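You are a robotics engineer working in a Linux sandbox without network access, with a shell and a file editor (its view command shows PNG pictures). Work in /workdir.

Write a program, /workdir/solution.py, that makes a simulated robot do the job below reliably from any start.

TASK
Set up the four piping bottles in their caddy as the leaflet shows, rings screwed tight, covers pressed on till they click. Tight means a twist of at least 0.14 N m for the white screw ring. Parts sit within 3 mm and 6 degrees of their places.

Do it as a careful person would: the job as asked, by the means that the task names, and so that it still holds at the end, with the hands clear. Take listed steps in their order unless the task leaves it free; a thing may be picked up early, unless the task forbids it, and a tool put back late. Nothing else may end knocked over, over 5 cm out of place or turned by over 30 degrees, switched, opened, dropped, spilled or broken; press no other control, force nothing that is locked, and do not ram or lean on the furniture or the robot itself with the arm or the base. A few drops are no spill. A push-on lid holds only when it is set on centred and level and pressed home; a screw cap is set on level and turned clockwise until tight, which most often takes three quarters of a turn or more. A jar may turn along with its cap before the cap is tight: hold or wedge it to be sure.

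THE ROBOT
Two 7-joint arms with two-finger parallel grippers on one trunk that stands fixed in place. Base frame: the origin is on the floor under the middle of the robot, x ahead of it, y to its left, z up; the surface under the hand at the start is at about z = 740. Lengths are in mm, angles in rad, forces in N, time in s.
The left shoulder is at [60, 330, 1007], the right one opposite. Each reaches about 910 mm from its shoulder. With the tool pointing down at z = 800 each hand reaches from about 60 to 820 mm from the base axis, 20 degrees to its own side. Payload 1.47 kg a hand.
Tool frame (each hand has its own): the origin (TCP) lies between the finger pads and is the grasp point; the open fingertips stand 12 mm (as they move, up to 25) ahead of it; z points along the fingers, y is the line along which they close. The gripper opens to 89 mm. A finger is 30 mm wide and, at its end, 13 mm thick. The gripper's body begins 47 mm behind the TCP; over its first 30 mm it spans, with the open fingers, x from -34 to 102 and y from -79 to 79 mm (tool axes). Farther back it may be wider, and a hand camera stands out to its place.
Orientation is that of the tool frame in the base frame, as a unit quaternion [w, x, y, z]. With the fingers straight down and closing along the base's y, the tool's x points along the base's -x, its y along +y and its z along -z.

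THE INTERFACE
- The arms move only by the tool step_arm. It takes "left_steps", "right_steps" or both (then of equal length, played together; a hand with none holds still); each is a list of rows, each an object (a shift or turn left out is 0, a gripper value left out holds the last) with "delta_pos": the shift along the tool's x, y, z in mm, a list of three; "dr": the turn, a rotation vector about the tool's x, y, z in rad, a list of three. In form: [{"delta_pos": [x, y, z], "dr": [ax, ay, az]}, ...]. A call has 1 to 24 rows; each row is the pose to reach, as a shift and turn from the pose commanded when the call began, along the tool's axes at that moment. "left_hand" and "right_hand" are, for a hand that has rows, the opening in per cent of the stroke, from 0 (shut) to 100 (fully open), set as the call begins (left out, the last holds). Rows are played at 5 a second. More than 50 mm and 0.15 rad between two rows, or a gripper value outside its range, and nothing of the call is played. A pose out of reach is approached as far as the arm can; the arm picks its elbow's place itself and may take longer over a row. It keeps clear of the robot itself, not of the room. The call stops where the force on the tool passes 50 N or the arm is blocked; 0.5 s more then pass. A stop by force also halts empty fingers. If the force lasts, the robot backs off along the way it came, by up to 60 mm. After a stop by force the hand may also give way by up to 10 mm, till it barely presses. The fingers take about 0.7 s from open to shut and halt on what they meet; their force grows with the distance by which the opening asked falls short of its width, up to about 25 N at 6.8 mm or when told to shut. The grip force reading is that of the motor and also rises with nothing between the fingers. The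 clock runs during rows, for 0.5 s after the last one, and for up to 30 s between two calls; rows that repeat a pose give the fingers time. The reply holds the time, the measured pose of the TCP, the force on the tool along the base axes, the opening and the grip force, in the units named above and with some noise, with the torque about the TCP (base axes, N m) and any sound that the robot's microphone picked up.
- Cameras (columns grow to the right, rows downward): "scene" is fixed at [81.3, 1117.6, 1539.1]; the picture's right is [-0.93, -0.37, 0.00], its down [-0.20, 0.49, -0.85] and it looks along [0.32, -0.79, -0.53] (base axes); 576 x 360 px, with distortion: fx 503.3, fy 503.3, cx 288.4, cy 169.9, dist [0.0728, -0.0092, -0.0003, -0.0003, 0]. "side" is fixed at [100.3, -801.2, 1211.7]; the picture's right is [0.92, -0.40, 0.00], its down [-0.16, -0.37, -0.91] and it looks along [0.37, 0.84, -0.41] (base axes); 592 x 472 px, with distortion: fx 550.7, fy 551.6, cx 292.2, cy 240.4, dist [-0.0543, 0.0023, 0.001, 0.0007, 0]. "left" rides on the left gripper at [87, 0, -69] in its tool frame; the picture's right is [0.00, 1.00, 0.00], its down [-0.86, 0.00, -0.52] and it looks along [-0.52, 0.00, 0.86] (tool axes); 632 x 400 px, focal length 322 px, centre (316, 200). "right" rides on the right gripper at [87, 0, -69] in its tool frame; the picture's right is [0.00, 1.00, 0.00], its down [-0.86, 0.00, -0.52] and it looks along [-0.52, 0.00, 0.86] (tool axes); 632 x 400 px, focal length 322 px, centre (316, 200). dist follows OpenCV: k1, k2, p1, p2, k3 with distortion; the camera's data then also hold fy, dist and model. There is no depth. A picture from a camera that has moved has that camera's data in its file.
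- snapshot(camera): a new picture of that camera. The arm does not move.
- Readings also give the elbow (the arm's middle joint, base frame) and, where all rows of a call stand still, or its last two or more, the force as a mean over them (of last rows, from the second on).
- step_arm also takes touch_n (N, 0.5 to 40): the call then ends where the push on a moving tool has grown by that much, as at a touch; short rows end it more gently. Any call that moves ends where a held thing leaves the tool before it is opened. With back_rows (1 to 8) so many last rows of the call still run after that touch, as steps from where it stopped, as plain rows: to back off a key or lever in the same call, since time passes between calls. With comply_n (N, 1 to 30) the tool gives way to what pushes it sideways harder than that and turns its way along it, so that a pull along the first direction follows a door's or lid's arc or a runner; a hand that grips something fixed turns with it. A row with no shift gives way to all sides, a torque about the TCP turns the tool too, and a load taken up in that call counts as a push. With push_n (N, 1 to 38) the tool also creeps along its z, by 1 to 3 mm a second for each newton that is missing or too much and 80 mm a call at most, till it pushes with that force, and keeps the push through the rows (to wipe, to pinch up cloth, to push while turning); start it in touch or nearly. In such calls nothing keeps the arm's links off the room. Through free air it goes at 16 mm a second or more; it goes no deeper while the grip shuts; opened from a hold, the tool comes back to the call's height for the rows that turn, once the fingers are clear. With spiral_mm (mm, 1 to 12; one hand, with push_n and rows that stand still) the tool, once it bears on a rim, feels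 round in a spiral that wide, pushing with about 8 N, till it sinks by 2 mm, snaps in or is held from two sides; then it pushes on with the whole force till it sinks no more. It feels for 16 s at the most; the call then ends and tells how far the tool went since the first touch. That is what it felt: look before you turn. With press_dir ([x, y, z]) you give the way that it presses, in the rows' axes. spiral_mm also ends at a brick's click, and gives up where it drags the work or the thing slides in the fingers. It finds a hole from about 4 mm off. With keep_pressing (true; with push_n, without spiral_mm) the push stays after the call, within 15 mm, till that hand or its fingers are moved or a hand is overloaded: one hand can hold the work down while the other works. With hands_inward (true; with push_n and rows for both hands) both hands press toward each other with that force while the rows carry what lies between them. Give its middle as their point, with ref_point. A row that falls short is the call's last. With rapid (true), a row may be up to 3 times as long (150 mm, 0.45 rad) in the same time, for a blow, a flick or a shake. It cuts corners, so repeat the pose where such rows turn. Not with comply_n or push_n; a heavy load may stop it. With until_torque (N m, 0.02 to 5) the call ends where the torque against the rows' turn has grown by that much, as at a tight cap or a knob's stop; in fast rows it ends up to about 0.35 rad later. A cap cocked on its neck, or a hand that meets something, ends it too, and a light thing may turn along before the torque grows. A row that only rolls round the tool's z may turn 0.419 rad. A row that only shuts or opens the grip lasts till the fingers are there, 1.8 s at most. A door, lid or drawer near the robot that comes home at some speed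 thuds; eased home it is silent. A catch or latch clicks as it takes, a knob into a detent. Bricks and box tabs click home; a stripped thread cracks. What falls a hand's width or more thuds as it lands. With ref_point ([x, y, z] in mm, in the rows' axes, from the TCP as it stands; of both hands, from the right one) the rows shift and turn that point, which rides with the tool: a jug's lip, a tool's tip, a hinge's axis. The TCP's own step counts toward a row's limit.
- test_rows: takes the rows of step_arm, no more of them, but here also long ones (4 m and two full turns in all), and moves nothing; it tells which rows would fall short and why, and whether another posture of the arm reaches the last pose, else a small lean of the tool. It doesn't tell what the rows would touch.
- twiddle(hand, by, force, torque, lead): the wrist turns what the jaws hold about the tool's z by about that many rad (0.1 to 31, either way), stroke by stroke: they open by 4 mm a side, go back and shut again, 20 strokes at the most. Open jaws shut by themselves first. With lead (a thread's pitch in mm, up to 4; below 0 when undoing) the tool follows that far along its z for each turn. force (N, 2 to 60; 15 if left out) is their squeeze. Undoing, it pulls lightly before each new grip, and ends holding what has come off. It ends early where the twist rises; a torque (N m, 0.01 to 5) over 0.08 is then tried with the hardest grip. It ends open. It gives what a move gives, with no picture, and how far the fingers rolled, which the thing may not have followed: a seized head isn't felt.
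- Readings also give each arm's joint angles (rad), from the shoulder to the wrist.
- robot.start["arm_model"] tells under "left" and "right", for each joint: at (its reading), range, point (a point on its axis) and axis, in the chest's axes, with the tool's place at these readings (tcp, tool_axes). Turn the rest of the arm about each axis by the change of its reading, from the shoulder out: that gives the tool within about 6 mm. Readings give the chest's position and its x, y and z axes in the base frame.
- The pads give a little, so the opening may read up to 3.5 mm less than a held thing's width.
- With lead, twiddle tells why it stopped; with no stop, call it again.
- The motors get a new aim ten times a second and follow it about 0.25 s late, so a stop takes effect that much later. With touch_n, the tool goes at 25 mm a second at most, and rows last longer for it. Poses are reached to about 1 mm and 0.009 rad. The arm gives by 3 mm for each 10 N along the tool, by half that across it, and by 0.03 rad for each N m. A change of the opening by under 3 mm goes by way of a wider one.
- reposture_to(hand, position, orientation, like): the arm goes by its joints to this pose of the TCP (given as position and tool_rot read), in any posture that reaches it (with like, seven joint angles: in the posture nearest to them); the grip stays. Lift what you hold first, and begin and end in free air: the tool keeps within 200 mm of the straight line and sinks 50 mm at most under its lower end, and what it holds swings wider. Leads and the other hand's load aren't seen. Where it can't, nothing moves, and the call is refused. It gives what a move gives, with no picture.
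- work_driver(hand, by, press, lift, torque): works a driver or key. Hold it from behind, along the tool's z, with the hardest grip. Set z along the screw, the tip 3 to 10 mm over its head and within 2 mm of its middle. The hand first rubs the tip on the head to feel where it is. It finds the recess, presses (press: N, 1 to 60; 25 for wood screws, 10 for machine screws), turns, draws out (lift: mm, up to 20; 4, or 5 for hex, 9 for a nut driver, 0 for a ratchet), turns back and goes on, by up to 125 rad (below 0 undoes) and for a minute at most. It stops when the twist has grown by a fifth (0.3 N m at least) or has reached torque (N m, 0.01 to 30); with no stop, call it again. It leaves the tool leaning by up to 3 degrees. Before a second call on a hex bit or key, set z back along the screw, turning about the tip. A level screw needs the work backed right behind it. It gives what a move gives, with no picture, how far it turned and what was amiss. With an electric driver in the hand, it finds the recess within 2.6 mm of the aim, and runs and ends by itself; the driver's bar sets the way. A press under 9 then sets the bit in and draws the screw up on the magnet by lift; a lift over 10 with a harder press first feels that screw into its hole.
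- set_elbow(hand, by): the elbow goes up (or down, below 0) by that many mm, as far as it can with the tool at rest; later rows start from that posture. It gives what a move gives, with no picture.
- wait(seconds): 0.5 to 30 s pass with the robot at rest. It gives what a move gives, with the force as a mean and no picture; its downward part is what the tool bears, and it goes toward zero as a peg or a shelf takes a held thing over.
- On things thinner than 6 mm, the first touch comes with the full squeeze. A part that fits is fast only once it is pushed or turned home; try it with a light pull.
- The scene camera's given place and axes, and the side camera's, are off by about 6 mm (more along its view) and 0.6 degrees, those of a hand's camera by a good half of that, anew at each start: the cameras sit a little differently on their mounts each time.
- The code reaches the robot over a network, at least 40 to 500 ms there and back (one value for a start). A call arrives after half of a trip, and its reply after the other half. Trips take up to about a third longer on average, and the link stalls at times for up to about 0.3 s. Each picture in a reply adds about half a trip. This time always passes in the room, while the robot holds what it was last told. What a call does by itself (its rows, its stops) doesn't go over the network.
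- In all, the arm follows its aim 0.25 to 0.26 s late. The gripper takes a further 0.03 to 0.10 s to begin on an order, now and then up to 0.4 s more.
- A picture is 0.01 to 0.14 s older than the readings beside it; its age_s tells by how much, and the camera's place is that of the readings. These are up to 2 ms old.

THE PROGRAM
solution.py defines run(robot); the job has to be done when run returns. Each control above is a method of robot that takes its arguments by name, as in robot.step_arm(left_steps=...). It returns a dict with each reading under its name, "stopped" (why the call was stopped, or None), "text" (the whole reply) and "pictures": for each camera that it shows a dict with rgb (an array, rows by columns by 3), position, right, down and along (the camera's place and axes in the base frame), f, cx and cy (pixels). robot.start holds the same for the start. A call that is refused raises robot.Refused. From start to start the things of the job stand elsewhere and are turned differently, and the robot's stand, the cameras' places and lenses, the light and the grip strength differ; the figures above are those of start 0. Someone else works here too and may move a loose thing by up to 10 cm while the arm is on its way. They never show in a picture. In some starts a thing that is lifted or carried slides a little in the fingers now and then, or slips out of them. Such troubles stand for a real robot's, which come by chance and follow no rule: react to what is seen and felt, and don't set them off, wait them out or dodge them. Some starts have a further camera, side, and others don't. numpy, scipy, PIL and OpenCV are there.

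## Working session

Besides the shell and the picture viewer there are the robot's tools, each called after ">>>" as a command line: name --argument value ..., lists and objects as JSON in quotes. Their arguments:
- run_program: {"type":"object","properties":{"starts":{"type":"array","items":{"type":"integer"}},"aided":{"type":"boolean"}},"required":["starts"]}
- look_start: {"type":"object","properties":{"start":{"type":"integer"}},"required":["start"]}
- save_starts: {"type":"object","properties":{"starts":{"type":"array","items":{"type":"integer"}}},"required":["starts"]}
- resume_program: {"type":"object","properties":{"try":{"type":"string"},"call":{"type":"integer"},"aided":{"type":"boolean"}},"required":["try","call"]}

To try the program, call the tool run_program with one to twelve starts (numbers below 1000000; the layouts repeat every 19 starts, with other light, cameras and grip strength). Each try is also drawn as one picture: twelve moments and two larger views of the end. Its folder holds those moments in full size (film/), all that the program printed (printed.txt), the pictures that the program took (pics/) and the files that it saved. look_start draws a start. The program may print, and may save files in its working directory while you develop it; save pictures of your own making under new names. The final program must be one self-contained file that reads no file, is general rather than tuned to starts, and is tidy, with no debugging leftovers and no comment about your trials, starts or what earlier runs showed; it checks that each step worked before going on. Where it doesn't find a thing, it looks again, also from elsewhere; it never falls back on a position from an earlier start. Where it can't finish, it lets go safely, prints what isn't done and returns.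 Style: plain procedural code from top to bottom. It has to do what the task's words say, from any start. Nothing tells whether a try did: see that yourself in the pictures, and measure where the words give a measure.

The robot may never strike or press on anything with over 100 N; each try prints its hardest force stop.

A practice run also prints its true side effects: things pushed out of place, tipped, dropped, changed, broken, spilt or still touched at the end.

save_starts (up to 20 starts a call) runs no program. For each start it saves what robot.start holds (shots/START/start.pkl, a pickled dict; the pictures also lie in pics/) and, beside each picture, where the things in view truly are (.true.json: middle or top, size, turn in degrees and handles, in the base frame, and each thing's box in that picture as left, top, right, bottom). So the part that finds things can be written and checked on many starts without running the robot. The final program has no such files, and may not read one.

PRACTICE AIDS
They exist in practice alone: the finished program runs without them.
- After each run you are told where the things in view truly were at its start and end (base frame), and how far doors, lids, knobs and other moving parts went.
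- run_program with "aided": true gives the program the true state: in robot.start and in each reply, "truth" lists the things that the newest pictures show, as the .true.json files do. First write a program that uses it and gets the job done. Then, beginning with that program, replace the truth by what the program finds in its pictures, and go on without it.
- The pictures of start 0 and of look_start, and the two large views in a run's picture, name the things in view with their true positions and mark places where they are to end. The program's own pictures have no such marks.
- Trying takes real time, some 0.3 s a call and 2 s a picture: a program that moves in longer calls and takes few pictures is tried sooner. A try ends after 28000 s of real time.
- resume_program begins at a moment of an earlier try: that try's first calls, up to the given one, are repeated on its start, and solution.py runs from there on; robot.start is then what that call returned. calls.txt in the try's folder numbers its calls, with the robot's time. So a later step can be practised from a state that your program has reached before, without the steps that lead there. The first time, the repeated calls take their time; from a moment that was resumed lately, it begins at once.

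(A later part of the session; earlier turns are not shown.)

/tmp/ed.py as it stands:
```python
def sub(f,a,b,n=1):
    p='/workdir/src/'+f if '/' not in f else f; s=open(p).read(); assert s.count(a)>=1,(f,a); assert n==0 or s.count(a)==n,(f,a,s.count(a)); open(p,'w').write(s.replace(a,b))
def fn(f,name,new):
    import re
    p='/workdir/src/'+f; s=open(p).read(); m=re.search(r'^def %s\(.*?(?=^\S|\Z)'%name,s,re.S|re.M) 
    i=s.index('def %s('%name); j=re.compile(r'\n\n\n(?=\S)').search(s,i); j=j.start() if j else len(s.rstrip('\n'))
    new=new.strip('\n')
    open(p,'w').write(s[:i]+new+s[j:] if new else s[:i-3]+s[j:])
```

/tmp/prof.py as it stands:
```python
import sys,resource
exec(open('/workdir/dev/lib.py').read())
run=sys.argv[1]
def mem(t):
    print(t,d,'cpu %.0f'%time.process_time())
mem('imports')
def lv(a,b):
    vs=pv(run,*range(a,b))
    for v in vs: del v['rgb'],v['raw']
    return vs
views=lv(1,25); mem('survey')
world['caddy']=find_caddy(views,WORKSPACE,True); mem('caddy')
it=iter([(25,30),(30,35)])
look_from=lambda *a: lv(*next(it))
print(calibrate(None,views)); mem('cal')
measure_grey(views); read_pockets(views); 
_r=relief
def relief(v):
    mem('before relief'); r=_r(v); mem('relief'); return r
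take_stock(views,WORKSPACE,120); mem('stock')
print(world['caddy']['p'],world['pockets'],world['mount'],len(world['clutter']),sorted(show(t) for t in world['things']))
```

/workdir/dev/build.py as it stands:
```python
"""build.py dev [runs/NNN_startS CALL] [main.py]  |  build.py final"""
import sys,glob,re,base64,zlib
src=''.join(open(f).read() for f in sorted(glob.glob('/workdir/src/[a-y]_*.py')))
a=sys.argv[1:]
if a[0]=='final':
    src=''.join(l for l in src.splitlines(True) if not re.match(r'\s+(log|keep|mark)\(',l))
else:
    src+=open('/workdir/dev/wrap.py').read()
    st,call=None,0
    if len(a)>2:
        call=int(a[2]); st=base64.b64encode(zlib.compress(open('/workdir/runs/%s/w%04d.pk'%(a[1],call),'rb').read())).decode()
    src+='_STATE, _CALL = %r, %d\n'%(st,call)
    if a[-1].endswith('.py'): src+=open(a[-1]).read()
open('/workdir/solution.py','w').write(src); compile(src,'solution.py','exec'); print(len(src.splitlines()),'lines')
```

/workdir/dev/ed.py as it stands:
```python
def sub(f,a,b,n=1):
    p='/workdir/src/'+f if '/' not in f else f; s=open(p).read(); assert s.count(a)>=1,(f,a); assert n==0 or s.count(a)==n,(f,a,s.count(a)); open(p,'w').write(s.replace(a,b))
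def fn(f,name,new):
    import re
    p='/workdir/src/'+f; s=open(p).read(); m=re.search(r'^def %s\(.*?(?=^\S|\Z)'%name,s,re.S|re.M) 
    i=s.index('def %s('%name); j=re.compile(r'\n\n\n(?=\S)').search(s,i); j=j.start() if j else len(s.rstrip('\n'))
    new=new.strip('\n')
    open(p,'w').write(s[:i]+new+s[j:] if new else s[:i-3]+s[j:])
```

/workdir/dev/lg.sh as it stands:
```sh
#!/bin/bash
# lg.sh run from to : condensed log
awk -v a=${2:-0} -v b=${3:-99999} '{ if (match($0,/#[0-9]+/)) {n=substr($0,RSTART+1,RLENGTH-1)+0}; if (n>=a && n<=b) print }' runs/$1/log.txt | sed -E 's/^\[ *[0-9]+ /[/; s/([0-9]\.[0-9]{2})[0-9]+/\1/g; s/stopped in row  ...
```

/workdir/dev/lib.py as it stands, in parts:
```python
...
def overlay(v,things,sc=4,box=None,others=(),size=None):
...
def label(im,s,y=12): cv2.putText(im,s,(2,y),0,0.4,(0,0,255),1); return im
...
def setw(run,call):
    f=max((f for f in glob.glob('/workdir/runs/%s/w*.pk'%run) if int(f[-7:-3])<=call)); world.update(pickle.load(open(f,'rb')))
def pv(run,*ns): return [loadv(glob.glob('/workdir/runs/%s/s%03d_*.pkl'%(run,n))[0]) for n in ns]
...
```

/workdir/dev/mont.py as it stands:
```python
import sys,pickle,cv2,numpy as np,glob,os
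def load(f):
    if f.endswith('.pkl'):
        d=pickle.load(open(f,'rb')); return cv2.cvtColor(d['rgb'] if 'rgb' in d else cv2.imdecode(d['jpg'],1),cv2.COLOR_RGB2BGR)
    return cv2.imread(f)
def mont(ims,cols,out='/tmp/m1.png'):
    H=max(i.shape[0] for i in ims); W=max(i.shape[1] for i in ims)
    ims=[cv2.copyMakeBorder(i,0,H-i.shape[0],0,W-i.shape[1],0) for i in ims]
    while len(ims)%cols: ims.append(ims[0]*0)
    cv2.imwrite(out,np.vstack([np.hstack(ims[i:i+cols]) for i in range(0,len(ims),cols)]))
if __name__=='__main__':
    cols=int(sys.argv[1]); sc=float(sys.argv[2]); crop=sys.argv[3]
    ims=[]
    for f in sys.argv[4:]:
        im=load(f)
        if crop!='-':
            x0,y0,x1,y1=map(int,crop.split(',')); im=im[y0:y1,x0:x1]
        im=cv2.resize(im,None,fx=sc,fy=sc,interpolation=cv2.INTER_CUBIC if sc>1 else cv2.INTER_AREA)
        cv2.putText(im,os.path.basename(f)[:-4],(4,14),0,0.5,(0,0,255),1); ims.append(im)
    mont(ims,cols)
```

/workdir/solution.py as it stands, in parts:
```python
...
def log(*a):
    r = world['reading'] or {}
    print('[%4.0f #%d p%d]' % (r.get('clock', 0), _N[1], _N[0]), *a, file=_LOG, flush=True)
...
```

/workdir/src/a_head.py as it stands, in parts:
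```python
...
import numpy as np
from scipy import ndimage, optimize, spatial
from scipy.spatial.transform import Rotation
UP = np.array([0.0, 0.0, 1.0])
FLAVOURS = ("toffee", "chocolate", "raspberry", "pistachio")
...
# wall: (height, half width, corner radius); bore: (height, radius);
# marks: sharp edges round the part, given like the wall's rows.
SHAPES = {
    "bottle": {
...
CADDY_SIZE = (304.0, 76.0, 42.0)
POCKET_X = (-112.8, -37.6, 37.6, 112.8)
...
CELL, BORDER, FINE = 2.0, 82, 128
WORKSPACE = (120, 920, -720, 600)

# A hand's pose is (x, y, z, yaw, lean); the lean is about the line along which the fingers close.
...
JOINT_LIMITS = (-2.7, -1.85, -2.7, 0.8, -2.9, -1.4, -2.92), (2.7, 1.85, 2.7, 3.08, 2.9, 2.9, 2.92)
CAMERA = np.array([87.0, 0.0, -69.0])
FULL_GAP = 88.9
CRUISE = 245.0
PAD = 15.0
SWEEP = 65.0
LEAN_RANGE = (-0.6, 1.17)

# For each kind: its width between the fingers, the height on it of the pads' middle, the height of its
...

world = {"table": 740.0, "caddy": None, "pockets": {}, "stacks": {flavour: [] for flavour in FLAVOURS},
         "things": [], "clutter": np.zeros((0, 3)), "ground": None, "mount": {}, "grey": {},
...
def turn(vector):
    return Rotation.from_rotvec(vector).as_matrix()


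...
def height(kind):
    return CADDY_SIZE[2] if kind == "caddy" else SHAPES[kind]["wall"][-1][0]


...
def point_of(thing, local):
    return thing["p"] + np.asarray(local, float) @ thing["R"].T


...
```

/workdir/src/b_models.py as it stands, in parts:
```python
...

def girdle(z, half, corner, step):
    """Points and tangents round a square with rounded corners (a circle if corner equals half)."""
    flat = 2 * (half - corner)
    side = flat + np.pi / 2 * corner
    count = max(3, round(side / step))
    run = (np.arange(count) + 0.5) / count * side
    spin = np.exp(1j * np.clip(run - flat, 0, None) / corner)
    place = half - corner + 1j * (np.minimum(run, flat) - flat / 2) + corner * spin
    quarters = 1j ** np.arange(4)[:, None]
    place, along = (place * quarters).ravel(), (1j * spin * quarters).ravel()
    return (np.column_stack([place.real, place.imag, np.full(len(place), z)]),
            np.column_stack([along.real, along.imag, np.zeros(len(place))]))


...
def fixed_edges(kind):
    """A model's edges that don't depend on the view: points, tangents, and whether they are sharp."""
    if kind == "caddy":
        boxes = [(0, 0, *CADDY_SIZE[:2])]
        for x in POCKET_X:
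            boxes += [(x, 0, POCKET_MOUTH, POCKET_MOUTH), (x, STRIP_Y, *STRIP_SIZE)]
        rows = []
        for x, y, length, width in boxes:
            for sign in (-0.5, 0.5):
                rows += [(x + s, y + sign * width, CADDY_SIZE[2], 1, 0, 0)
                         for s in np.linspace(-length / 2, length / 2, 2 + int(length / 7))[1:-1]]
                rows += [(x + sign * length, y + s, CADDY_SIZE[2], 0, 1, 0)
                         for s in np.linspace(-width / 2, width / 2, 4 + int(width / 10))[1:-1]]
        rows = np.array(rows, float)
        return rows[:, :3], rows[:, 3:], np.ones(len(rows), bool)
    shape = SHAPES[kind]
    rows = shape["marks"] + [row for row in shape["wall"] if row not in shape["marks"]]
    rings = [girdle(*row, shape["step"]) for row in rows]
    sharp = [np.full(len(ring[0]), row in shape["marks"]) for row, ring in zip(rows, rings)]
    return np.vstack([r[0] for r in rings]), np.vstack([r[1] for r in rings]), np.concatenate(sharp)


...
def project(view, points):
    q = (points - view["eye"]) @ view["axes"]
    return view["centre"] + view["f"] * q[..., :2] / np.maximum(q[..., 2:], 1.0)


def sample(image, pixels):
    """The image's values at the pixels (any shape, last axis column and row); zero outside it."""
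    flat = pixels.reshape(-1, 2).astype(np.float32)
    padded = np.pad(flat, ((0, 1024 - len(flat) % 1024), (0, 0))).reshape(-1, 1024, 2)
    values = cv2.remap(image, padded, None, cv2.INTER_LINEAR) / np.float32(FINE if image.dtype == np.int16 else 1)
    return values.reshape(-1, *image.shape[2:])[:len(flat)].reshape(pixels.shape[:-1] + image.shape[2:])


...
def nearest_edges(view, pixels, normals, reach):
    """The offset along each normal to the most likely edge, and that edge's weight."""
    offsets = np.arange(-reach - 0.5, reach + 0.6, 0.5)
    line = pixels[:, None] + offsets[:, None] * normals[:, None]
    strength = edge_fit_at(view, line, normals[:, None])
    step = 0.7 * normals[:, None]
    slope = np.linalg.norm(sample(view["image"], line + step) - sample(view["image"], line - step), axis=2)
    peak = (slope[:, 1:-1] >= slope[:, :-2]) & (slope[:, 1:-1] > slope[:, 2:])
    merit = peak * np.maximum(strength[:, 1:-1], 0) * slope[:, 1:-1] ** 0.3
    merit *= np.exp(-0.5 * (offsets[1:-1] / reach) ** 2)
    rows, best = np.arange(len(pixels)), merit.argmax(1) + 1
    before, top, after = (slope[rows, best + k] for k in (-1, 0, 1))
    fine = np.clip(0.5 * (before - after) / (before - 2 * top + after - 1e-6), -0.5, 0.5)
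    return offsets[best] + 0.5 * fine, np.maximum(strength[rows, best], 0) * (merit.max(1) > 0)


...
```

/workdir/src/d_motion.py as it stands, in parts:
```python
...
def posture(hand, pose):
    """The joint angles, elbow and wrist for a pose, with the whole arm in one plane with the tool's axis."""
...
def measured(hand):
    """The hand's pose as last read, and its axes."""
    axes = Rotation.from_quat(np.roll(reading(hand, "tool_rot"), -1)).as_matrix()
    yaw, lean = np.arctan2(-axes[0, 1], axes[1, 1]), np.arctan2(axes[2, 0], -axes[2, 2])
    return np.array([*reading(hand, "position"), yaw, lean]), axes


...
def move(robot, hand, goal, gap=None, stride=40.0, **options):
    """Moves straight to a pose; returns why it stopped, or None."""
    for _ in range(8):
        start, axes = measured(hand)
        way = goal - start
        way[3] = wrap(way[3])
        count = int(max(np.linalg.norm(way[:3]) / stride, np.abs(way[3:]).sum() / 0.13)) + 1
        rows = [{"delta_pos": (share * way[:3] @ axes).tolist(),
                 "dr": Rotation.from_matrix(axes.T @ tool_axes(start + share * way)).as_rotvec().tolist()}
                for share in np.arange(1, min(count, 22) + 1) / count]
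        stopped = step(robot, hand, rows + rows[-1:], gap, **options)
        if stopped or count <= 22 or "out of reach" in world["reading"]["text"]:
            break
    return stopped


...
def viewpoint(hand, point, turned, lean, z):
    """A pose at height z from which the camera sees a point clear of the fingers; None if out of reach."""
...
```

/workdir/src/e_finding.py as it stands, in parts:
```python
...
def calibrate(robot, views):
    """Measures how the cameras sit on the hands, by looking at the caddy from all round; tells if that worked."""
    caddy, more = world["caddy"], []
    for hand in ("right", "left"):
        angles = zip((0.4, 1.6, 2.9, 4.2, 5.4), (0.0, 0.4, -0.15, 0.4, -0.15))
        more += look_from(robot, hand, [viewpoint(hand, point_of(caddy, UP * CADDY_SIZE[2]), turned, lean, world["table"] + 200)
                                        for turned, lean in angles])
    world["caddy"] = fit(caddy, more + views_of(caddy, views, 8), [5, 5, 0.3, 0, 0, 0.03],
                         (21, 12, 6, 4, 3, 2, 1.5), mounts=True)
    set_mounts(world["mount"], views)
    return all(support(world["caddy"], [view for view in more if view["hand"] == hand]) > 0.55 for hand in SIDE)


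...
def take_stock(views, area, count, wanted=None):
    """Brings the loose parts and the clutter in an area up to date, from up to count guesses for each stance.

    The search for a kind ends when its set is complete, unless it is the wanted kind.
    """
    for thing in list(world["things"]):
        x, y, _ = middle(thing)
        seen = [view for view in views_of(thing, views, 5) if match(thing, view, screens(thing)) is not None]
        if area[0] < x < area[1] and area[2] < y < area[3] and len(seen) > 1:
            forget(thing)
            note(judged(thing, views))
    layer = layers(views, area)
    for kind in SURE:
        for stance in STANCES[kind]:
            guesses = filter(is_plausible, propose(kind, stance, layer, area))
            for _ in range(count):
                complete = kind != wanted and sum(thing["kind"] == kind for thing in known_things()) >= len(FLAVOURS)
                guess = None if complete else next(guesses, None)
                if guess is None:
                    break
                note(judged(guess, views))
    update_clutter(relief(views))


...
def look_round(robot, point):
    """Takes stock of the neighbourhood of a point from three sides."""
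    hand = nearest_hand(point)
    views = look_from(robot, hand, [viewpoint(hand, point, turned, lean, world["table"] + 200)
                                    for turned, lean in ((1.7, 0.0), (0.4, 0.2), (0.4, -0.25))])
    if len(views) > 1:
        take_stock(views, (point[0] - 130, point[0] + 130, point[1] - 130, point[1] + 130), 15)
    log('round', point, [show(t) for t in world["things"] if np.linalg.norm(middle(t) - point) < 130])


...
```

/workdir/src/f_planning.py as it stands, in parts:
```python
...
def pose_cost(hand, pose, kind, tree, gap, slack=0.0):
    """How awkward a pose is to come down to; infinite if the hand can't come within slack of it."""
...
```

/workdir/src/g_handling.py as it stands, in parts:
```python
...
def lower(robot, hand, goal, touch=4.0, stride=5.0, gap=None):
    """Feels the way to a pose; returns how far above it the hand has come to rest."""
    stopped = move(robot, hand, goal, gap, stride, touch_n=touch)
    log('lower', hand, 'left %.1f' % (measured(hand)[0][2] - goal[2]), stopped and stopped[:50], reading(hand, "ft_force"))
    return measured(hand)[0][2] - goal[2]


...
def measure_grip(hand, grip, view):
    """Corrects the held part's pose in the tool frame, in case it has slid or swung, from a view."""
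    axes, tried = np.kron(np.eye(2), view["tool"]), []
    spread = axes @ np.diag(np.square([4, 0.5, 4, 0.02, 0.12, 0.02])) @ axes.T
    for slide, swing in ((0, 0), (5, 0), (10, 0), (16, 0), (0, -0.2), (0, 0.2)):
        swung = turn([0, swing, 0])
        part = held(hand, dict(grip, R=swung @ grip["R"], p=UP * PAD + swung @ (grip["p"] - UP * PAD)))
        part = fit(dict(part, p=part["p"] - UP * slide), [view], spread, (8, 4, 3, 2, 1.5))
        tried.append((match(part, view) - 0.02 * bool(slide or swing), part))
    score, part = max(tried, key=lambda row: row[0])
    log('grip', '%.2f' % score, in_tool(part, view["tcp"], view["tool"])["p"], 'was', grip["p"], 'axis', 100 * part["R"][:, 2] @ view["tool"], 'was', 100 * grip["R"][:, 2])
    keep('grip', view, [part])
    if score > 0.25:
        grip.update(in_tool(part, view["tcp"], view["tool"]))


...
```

```bash
cd /workdir; for s in 25 63; do W=200 dev/lg.sh 032_start$s 76 200 | cut -c1-150; done; cat > /tmp/t7.py <<'E'
exec(open('/workdir/dev/lib.py').read())
ims=[]
for s in (25,63,82,101,120):
    run='032_start%d'%s; setw(run,999)
    n=len(glob.glob('/workdir/runs/%s/s*.pkl'%run))
    v=pv(run,n-1)[0]
    q=project(v,np.array([371,-630,760.])).astype(int)
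    ims.append(label(overlay(v,[],box=(q[0]-120,q[1]-120,240,240),size=400),run))
v=pv(run,36)[0]; q=project(v,np.array([371,-630,760.])).astype(int)
ims.append(label(overlay(v,[],box=(q[0]-120,q[1]-120,240,240),size=400),'before'))
mont(ims,3)
E
python3 /tmp/t7.py
```

```text
[#76 p34] stock [364.6 64.2 739.7] 121.15 [bUto0.61(421,-141,799), bUpi0.60(521,145,799), bUch0.59(546,-3,799), bUra0.61(521,-175,799), cUra0.67(318,-
[#76 p34] slot 3 MB 302
[#76 p34] ===== try 0 real 281 cpu 67
[#86 p37] round [ 371. -602. 752.] [cUra0.71(319,-507,756), nL0.41(371,-601,752)]
[#86 p37] plan (right, array([ 372.9, -601.7, 771.8, 165.4, 0. ]), 27.5, 19.5, True, room 0.3)
[#91 p37] lower right left -0.8 None [-0.9, 0.0, 0.5]
[#92 p38] hover nL0.41(371,-601,752) shift [-0.7 -0.4 -0. ] match 0.59
[#97 p38] lower right left 2.7 TOUCH [-0.3, 0.2, 0.0]
[#99 p38] spread 13.7 [0.7, -0.1, -0.1] [ 371.5 -601.4 795.3]
[#100 p38] spread 27.9 [0.1, -0.4, -0.5] [ 371.5 -601.4 795.3]
[#101 p38] spread 36.1 [-0.9, -0.1, 0.0] [ 371.4 -601.4 795.3]
[#102 p38] spread 43.7 [0.1, -0.4, 0.2] [ 371.4 -601.4 795.4]
[#103 p38] spread 27.8 [0.3, 0.1, 0.3] [ 371.4 -601.3 795.4]
[#104 p38] lower right left 4.1 TOUCH [0.3, -0.1, 0.3]
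[#106 p38] lower right left 4.0 TOUCH [-0.7, 0.6, 0.9]
[#108 p38] lower right left 3.2 TOUCH [0.0, -0.2, 0.0]
[#110 p38] closed 18.6 27.8 [ 0.2 -0.3 0.1] [-0.4, -0.2, 1.0]
[#113 p39] grip 0.51 [-17.7 0.2 21.9] was [-17.4 0. 21.2] axis [97.5 -0.1 22.3] was [97.9 -0.2 20.2]
[#113 p39] put down [ 470.2 -360. 775.3 -25.9 67. ] [-0.5 1.1 0.4 1.2 0. 2. -2.7]
[#117 p39] lower right left -0.4 None [0.4, 0.2, 0.1]
[#118 p39] lower right left 12.6 TOUCH [0.2, -0.1, -0.9]
[#118 p39] down [-0.61, 1.20, 0.66, 1.18, -0.16, 2.01, -2.60]
[#132 p42] round [ 371. -602. 752.] [cUra0.72(319,-507,756)]
[#132 p42] ===== end real 425 cpu 77
[#76 p34] stock [364. 63.9 739.8] 121.26 [bUch0.57(546,-4,799), bUto0.58(420,-141,799), bUra0.59(520,-176,799), bUpi0.60(521,145,798), cUra0.65(318,-5
[#76 p34] slot 1 MB 300
[#76 p34] ===== try 0 real 271 cpu 63
[#86 p37] round [ 371. -602. 752.] [cUra0.69(318,-507,756), nL0.50(371,-602,754)]
[#86 p37] plan (right, array([ 372.2, -602.4, 772.9, 161. , 0. ]), 27.5, 19.5, True, room 0.3)
[#91 p37] lower right left -0.5 None [0.3, 0.2, -1.1]
[#92 p38] hover nL0.50(371,-602,754) shift [ 1.7 0.1 -0. ] match 0.50
[#98 p38] lower right left 0.2 TOUCH [-0.9, 0.2, 0.4]
[#100 p38] spread 13.8 [-0.2, -0.4, 0.2] [ 373.7 -602.8 794.7]
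[#101 p38] spread 27.9 [0.2, 0.7, 0.9] [ 373.7 -602.7 794.7]
[#102 p38] spread 36.0 [-0.7, 0.4, 0.3] [ 373.7 -602.7 794.7]
[#103 p38] spread 44.1 [0.0, 0.4, -0.3] [ 373.7 -602.7 794.7]
[#104 p38] spread 28.3 [0.3, 0.7, 0.5] [ 373.7 -602.8 794.7]
[#105 p38] lower right left 3.0 TOUCH [-0.7, 0.3, 0.6]
[#107 p38] lower right left 2.7 TOUCH [-0.2, 0.8, 0.8]
[#109 p38] lower right left 2.2 TOUCH [-1.0, 0.4, -0.4]
[#111 p38] closed 18.5 21.8 [ 0.5 0. -0.3] [-0.6, 0.3, 0.5]
[#114 p39] grip 0.49 [-19.4 -0.8 20.9] was [-17.5 0. 18.9] axis [96.7 -0.7 25.4] was [97.1 -0. 23.7]
[#114 p39] put down [ 469.6 -358.5 776.8 -25.9 67. ] [-0.5 1.1 0.4 1.2 0. 2. -2.7]
[#118 p39] lower right left -0.6 None [0.1, 0.8, 0.7]
[#119 p39] lower right left 11.8 TOUCH [0.2, 0.7, 1.1]
[#119 p39] down [-0.63, 1.21, 0.68, 1.18, -0.17, 2.01, -2.59]
[#133 p42] round [ 371. -602. 752.] [cUra0.69(317,-507,756)]
[#133 p42] ===== end real 409 cpu 73
```

View /tmp/m1.png

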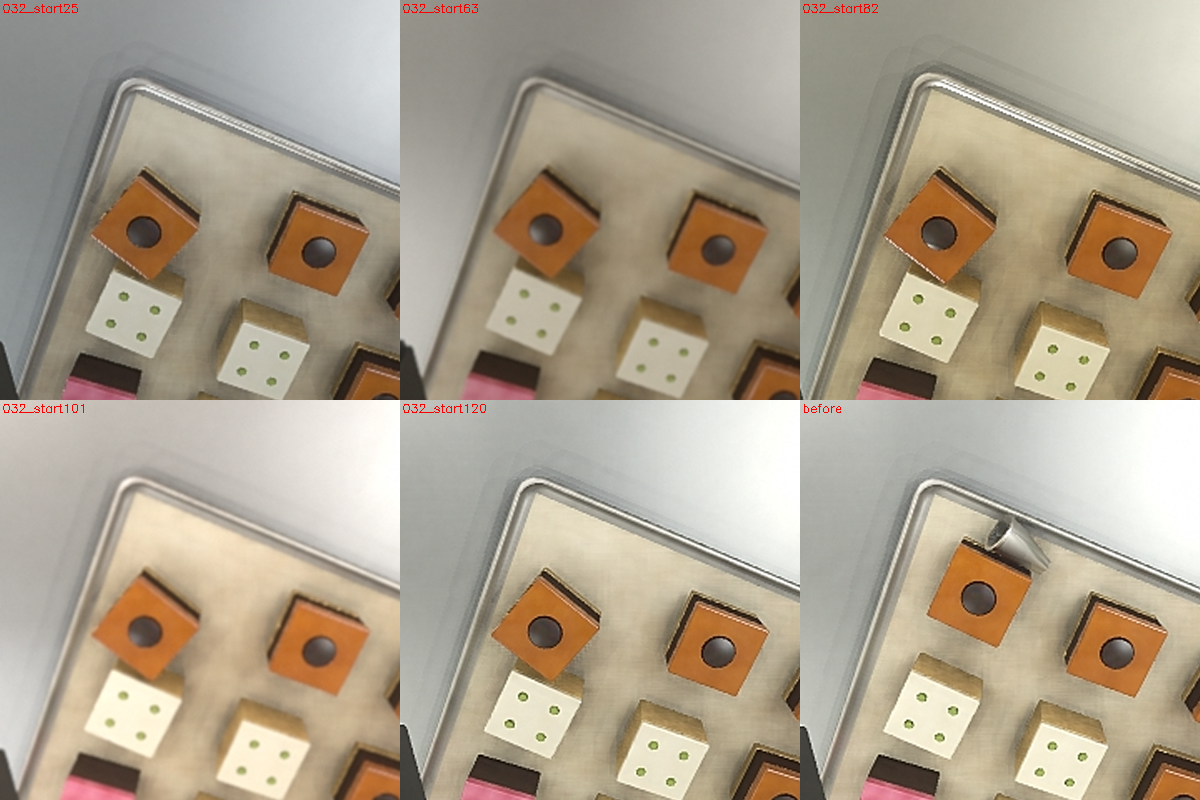

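```bash
cd /workdir; cat runs/03[01]*/moves.txt | grep -o "heard: [a-z, ]*" | sort | uniq -c; cat > /tmp/e4.py <<'E'
exec(open('/workdir/dev/ed.py').read())
sub('e_finding.py','''    The search for a kind ends when its set is complete, unless it is the wanted kind.
    """
''','''    The search for a kind ends when its set is complete, unless it is the wanted kind.
    """
    if len(views) < 2:
        return
''')
sub('e_finding.py','''    if len(views) > 1:
        take_stock(views, (point''','''    take_stock(views, (point''')
E
python3 /tmp/e4.py; python3 dev/build.py final; cat > /tmp/chk.py <<'E'
import ast,re,builtins,symtable
src=open('/workdir/solution.py').read(); t=ast.parse(src)
top=set()
for n in t.body:
    if isinstance(n,ast.FunctionDef): top.add(n.name)
    elif isinstance(n,ast.Assign): top|={x.id for tg in n.targets for x in ast.walk(tg) if isinstance(x,ast.Name)}
    elif isinstance(n,(ast.Import,ast.ImportFrom)): top|={a.asname or a.name for a in n.names}
loads=[x.id for x in ast.walk(t) if isinstance(x,ast.Name) and isinstance(x.ctx,ast.Load)]
print('unused top',[n for n in top if n not in loads])
def walk(s):
    for sym in s.get_symbols():
        if sym.is_global() and sym.is_referenced() and sym.get_name() not in top and not hasattr(builtins,sym.get_name()): print('undefined',sym.get_name())
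    for c in s.get_children(): walk(c)
walk(symtable.symtable(src,'s','exec'))
for f in ast.walk(t):
    if isinstance(f,ast.FunctionDef):
        L={x.id for x in ast.walk(f) if isinstance(x,ast.Name) and isinstance(x.ctx,ast.Load)}
        S={x.id for x in ast.walk(f) if isinstance(x,ast.Name) and isinstance(x.ctx,ast.Store)}|{a.arg for a in f.args.args}
        if S-L-{'_'}: print(f.name,'unused',S-L-{'_'})
        sh=S&top
        if sh: print(f.name,'shadows',sh)
print('long lines',[(i+1,len(l)) for i,l in enumerate(src.splitlines()) if len(l)>124])
E
python3 /tmp/chk.py
```

```text
     67 heard: snap
     42 heard: thud
      1 heard: thud, thud
1639 lines
unused top ['ndimage']
undefined flavour
girdle shadows {'run', 'step'}
nearest_edges shadows {'step'}
depth_points unused {'score'}
lower unused {'stopped'}
measure_grip shadows {'swing'}
long lines [(530, 129), (830, 128), (843, 128), (1173, 128), (1215, 125), (1537, 128)]
```

```bash
cd /workdir; for n in 530 830 843 1173 1215 1537; do sed -n ${n}p solution.py; done; awk 'length>120' solution.py | wc -l; awk 'length>120{print FILENAME": "$0}' src/*.py | grep -v -E ": +(log|keep|mark)\(" | cut -c1-150
```

```text
    small = cv2.resize(np.log(view["image"].mean(2, np.float32) / FINE + 20), None, fx=0.5, fy=0.5, interpolation=cv2.INTER_AREA)
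        more += look_from(robot, hand, [viewpoint(hand, point_of(caddy, UP * CADDY_SIZE[2]), turned, lean, world["table"] + 200)
    world["pockets"] = {FLAVOURS[k]: POCKET_X[pocket] for pocket, k in zip(*optimize.linear_sum_assignment(np.square(misfits)))}
        plans.append({"cost": cost, "hand": hand, "pose": pose, "width": width, "gap": gap, "slack": slack, "cramped": cramped})
    """How to push a part into the open: the hand, its pose with the shut fingers behind the part, and the shift; or None."""
        pose = min(poses, key=lambda pose: pose_cost(hand, pose, part["kind"], tree, gap) + 20 * abs(posture(hand, pose)[0][6]))
13
src/a_head.py:     "bottle": [(0, 0, 57.2, np.pi / 2, 9), (np.pi / 2, 0, 22, 2 * np.pi, 48), (np.pi / 2, np.pi / 4, 28.5, 2 * np.pi, 48)],
src/a_head.py:     "bottle": dict(zip(FLAVOURS, [(0.45, -0.51, -0.47), (0.17, -0.06, -0.98), (0.61, 0.23, -0.26), (-0.11, -0.49, -0.27)])),
src/a_head.py:     "cover": dict(zip(FLAVOURS, [(0.53, -0.88, -0.46), (0.34, -0.28, -0.87), (0.44, 0.19, -0.01), (-0.47, -0.61, -0.52)])),
src/c_search.py:     return field * np.clip(1 - 1.3 * np.minimum(*same) / (np.abs(twice) ** 2 + 1e-4), 0, 1)[..., None].astype(np.float32)
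src/c_search.py:     return point_of(thing, local), -weights * np.exp(2j * np.arctan2(tangents @ thing["R"][1], tangents @ thing["R"][0]))
src/c_search.py:     small = cv2.resize(np.log(view["image"].mean(2, np.float32) / FINE + 20), None, fx=0.5, fy=0.5, interpolation=cv2.INTER_AREA)
src/d_motion.py:     """Goes by the joints to a pose in its planned posture, in legs if the hand would sag; tells whether it got there."""
src/e_finding.py:         more += look_from(robot, hand, [viewpoint(hand, point_of(caddy, UP * CADDY_SIZE[2]), turned, lean, world["table"] + 200)
src/e_finding.py:     world["pockets"] = {FLAVOURS[k]: POCKET_X[pocket] for pocket, k in zip(*optimize.linear_sum_assignment(np.square(misfits)))}
src/f_planning.py:         plans.append({"cost": cost, "hand": hand, "pose": pose, "width": width, "gap": gap, "slack": slack, "cramped": cramped})
src/f_planning.py:     """How to push a part into the open: the hand, its pose with the shut fingers behind the part, and the shift; or None."""
src/g_handling.py:     """Brings an upright hand over a part on a stack; returns it and its pose with the pads at this height on the part."""
src/g_handling.py:         pose = min(poses, key=lambda pose: pose_cost(hand, pose, part["kind"], tree, gap) + 20 * abs(posture(hand, pose)[0][6]))
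```

```bash
cd /workdir; cat > /tmp/e5.py <<'E'
exec(open('/workdir/dev/ed.py').read())
sub('a_head.py','from scipy import ndimage, optimize, spatial','from scipy import optimize, spatial')
sub('a_head.py','''(np.pi / 2, 0, 22, 2 * np.pi, 48), (np.pi / 2, np.pi / 4''','''(np.pi / 2, 0, 22, 2 * np.pi, 48),
               (np.pi / 2, np.pi / 4''')
sub('a_head.py','''    "bottle": dict(zip(FLAVOURS, [(0.45, -0.51, -0.47), (0.17, -0.06, -0.98), (0.61, 0.23, -0.26), (-0.11, -0.49, -0.27)])),
    "cover": dict(zip(FLAVOURS, [(0.53, -0.88, -0.46), (0.34, -0.28, -0.87), (0.44, 0.19, -0.01), (-0.47, -0.61, -0.52)])),
    "caddy": dict(zip(FLAVOURS, [(0.33, -0.5, 0.11), (0.24, -0.15, -0.19), (0.25, 0.13, 0.35), (-0.37, -0.47, 0.0)])),
''','''    "bottle": {"toffee": (0.45, -0.51, -0.47), "chocolate": (0.17, -0.06, -0.98),
               "raspberry": (0.61, 0.23, -0.26), "pistachio": (-0.11, -0.49, -0.27)},
    "cover": {"toffee": (0.53, -0.88, -0.46), "chocolate": (0.34, -0.28, -0.87),
              "raspberry": (0.44, 0.19, -0.01), "pistachio": (-0.47, -0.61, -0.52)},
    "caddy": {"toffee": (0.33, -0.5, 0.11), "chocolate": (0.24, -0.15, -0.19),
              "raspberry": (0.25, 0.13, 0.35), "pistachio": (-0.37, -0.47, 0.0)},
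''')
sub('a_head.py','''# marks: sharp edges round the part, given like the wall's rows.
''','''# marks: sharp edges round the part, given like the wall's rows; spacing: of the points on its edges.
''')
s=open('/workdir/src/a_head.py').read().replace('"step": ','"spacing": '); open('/workdir/src/a_head.py','w').write(s)
s=open('/workdir/src/b_models.py').read().replace('shape["step"]','shape["spacing"]'); open('/workdir/src/b_models.py','w').write(s)
sub('a_head.py','''CAMERA = np.array([87.0, 0.0, -69.0])
FULL_GAP = 88.9
CRUISE = 245.0
PAD = 15.0
SWEEP = 65.0
LEAN_RANGE = (-0.6, 1.17)
''','''CAMERA = np.array([87.0, 0.0, -69.0])  # in the tool frame
FULL_GAP = 88.9
PAD = 15.0  # from the TCP ahead to where the pads bear on a part
CRUISE = 245.0  # the TCP's height over the table when crossing it
SWEEP = 65.0  # how far a hemmed-in part is pushed
LEAN_RANGE = (-0.6, 1.17)  # the leans at which the hand can set a part on the table
''')
sub('a_head.py','''WORKSPACE = (120, 920, -720, 600)
''','''# The area that is searched: x from, x to, y from, y to.
WORKSPACE = (120, 920, -720, 600)
''')
sub('a_head.py','''world = {"table"''','''# What the robot knows of the room, kept up to date as it works.
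world = {"table"''')
sub('b_models.py','def girdle(z, half, corner, step):','def girdle(z, half, corner, spacing):')
sub('b_models.py','''    count = max(3, round(side / step))
    run = (np.arange(count) + 0.5) / count * side
    spin = np.exp(1j * np.clip(run - flat, 0, None) / corner)
    place = half - corner + 1j * (np.minimum(run, flat) - flat / 2) + corner * spin
''','''    count = max(3, round(side / spacing))
    way = (np.arange(count) + 0.5) / count * side
    spin = np.exp(1j * np.clip(way - flat, 0, None) / corner)
    place = half - corner + 1j * (np.minimum(way, flat) - flat / 2) + corner * spin
''')
sub('b_models.py','''    step = 0.7 * normals[:, None]
    slope = np.linalg.norm(sample(view["image"], line + step) - sample(view["image"], line - step), axis=2)
''','''    aside = 0.7 * normals[:, None]
    slope = np.linalg.norm(sample(view["image"], line + aside) - sample(view["image"], line - aside), axis=2)
''')
sub('c_search.py','''    return field * np.clip(1 - 1.3 * np.minimum(*same) / (np.abs(twice) ** 2 + 1e-4), 0, 1)[..., None].astype(np.float32)
''','''    share = np.clip(1 - 1.3 * np.minimum(*same) / (np.abs(twice) ** 2 + 1e-4), 0, 1)
    return field * share[..., None].astype(np.float32)
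''')
sub('c_search.py','''    return point_of(thing, local), -weights * np.exp(2j * np.arctan2(tangents @ thing["R"][1], tangents @ thing["R"][0]))
''','''    directions = np.arctan2(tangents @ thing["R"][1], tangents @ thing["R"][0])
    return point_of(thing, local), -weights * np.exp(2j * directions)
''')
sub('c_search.py','''    small = cv2.resize(np.log(view["image"].mean(2, np.float32) / FINE + 20), None, fx=0.5, fy=0.5, interpolation=cv2.INTER_AREA)
''','''    grey = view["image"].mean(2, np.float32) / FINE
    small = cv2.resize(np.log(grey + 20), None, fx=0.5, fy=0.5, interpolation=cv2.INTER_AREA)
''')
sub('d_motion.py','''Goes by the joints to a pose in its planned posture, in legs if the hand would sag; tells whether it got there.''','''Goes by the joints to a pose in its planned posture, in legs if the hand would sag; tells if it got there.''')
sub('e_finding.py','''    caddy, more = world["caddy"], []
''','''    caddy, more = world["caddy"], []
    top = point_of(caddy, UP * CADDY_SIZE[2])
''')
sub('e_finding.py','''viewpoint(hand, point_of(caddy, UP * CADDY_SIZE[2]), turned,''','''viewpoint(hand, top, turned,''')
sub('e_finding.py','''    world["pockets"] = {FLAVOURS[k]: POCKET_X[pocket] for pocket, k in zip(*optimize.linear_sum_assignment(np.square(misfits)))}
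''','''    pairs = zip(*optimize.linear_sum_assignment(np.square(misfits)))
    world["pockets"] = {FLAVOURS[k]: POCKET_X[pocket] for pocket, k in pairs}
''')
sub('f_planning.py','''"width": width, "gap": gap, "slack": slack, "cramped": cramped})''','''"width": width, "gap": gap,
                      "slack": slack, "cramped": cramped})''')
sub('f_planning.py','''How to push a part into the open: the hand, its pose with the shut fingers behind the part, and the shift; or None.''','''How to push a part into the open: the hand, its pose behind the part and the shift; or None.''')
sub('g_handling.py','''Brings an upright hand over a part on a stack; returns it and its pose with the pads at this height on the part.''','''Brings an upright hand over a part on a stack; returns it and its pose with the pads at that height.''')
sub('g_handling.py','''        pose = min(poses, key=lambda pose: pose_cost(hand, pose, part["kind"], tree, gap) + 20 * abs(posture(hand, pose)[0][6]))
''','''        costs = [pose_cost(hand, pose, part["kind"], tree, gap) + 20 * abs(posture(hand, pose)[0][6]) for pose in poses]
        pose = poses[np.argmin(costs)]
''')
sub('g_handling.py','''    stopped = move(robot, hand, goal, gap, stride, touch_n=touch)
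    log('lower', hand, 'left %.1f' % (measured(hand)[0][2] - goal[2]), stopped and stopped[:50],''','''    move(robot, hand, goal, gap, stride, touch_n=touch)
    log('lower', hand, 'left %.1f' % (measured(hand)[0][2] - goal[2]), world["reading"]["stopped"] and world["reading"]["stopped"][:50],''')
sub('g_handling.py','''    for slide, swing in ((0, 0), (5, 0), (10, 0), (16, 0), (0, -0.2), (0, 0.2)):
        swung = turn([0, swing, 0])
''','''    for slide, tilt in ((0, 0), (5, 0), (10, 0), (16, 0), (0, -0.2), (0, 0.2)):
        swung = turn([0, tilt, 0])
''')
sub('g_handling.py','bool(slide or swing)','bool(slide or tilt)')
E
python3 /tmp/e5.py; python3 dev/build.py final; python3 /tmp/chk.py; grep -n 'move(' solution.py | grep -E "=|return|if " | cut -c1-140; grep -n "step(robot" solution.py; python3 /tmp/prof.py 030_start113 | tail -1 | cut -c1-400
```

```text
1652 lines
unused top ['run']
undefined flavour
depth_points unused {'score'}
long lines []
690:def move(robot, hand, goal, gap=None, stride=40.0, **options):
1265:    move(robot, hand, goal, gap, stride, touch_n=touch)
1270:    move(robot, hand, raised(measured(hand)[0], by), stride=stride)
1309:            move(robot, hand, at_height(over, measured(hand)[0][2]), stride=2, touch_n=8)
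1362:        move(robot, hand, at_height(pose, carry_height(kind)), stride=20)
1374:    move(robot, hand, raised(pose, 70), stride=20)
1392:        move(robot, hand, pose - np.append(15 * axes[:, 2], [0, 0]), stride=5)
1502:        move(robot, hand, start + shift, stride=3, touch_n=8)
1504:        move(robot, hand, raised(measured(hand)[0] - 0.1 * shift, 2), stride=5)
681:def step(robot, hand, rows, gap=None, **options):
700:        stopped = step(robot, hand, rows + rows[-1:], gap, **options)
717:    step(robot, hand, [{"delta_pos": [0, 0, 0]}] * 5, gap)
[272.07  15.24 739.69] {'toffee': -112.8, 'chocolate': -37.6, 'raspberry': 37.6, 'pistachio': 112.8} {'left': array([ 0.05, -6.13,  4.77,  0.  , -0.  ,  0.  ]), 'right': array([ 0.22,  1.04,  3.7 ,  0.  , -0.01,  0.01])} 13803 ['bUch0.65(503,304,799)', 'bUpi0.61(304,277,799)', 'bUra0.54(434,74,799)', 'bUto0.58(392,271,799)', 'cUch0.74(225,-186,756)', 'cUpi0.77(591,-181,756)', 'cUra0.71(533,-114,75
```

```bash
cd /workdir; cat > /tmp/e6.py <<'E'
exec(open('/workdir/dev/ed.py').read())
sub('d_motion.py','''"""Moves straight to a pose; returns why it stopped, or None."""''','''"""Moves straight to a pose, unless it is stopped on the way."""''')
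sub('d_motion.py','''world["reading"]["text"]:
            break
    return stopped
''','''world["reading"]["text"]:
            return
''')
E
python3 /tmp/e6.py; python3 dev/build.py final; cp solution.py /workdir/dev/final_candidate_1.py; python3 dev/build.py dev; rm -rf runs/00* runs/01[0-6]*
```

```text
1651 lines
1744 lines
```

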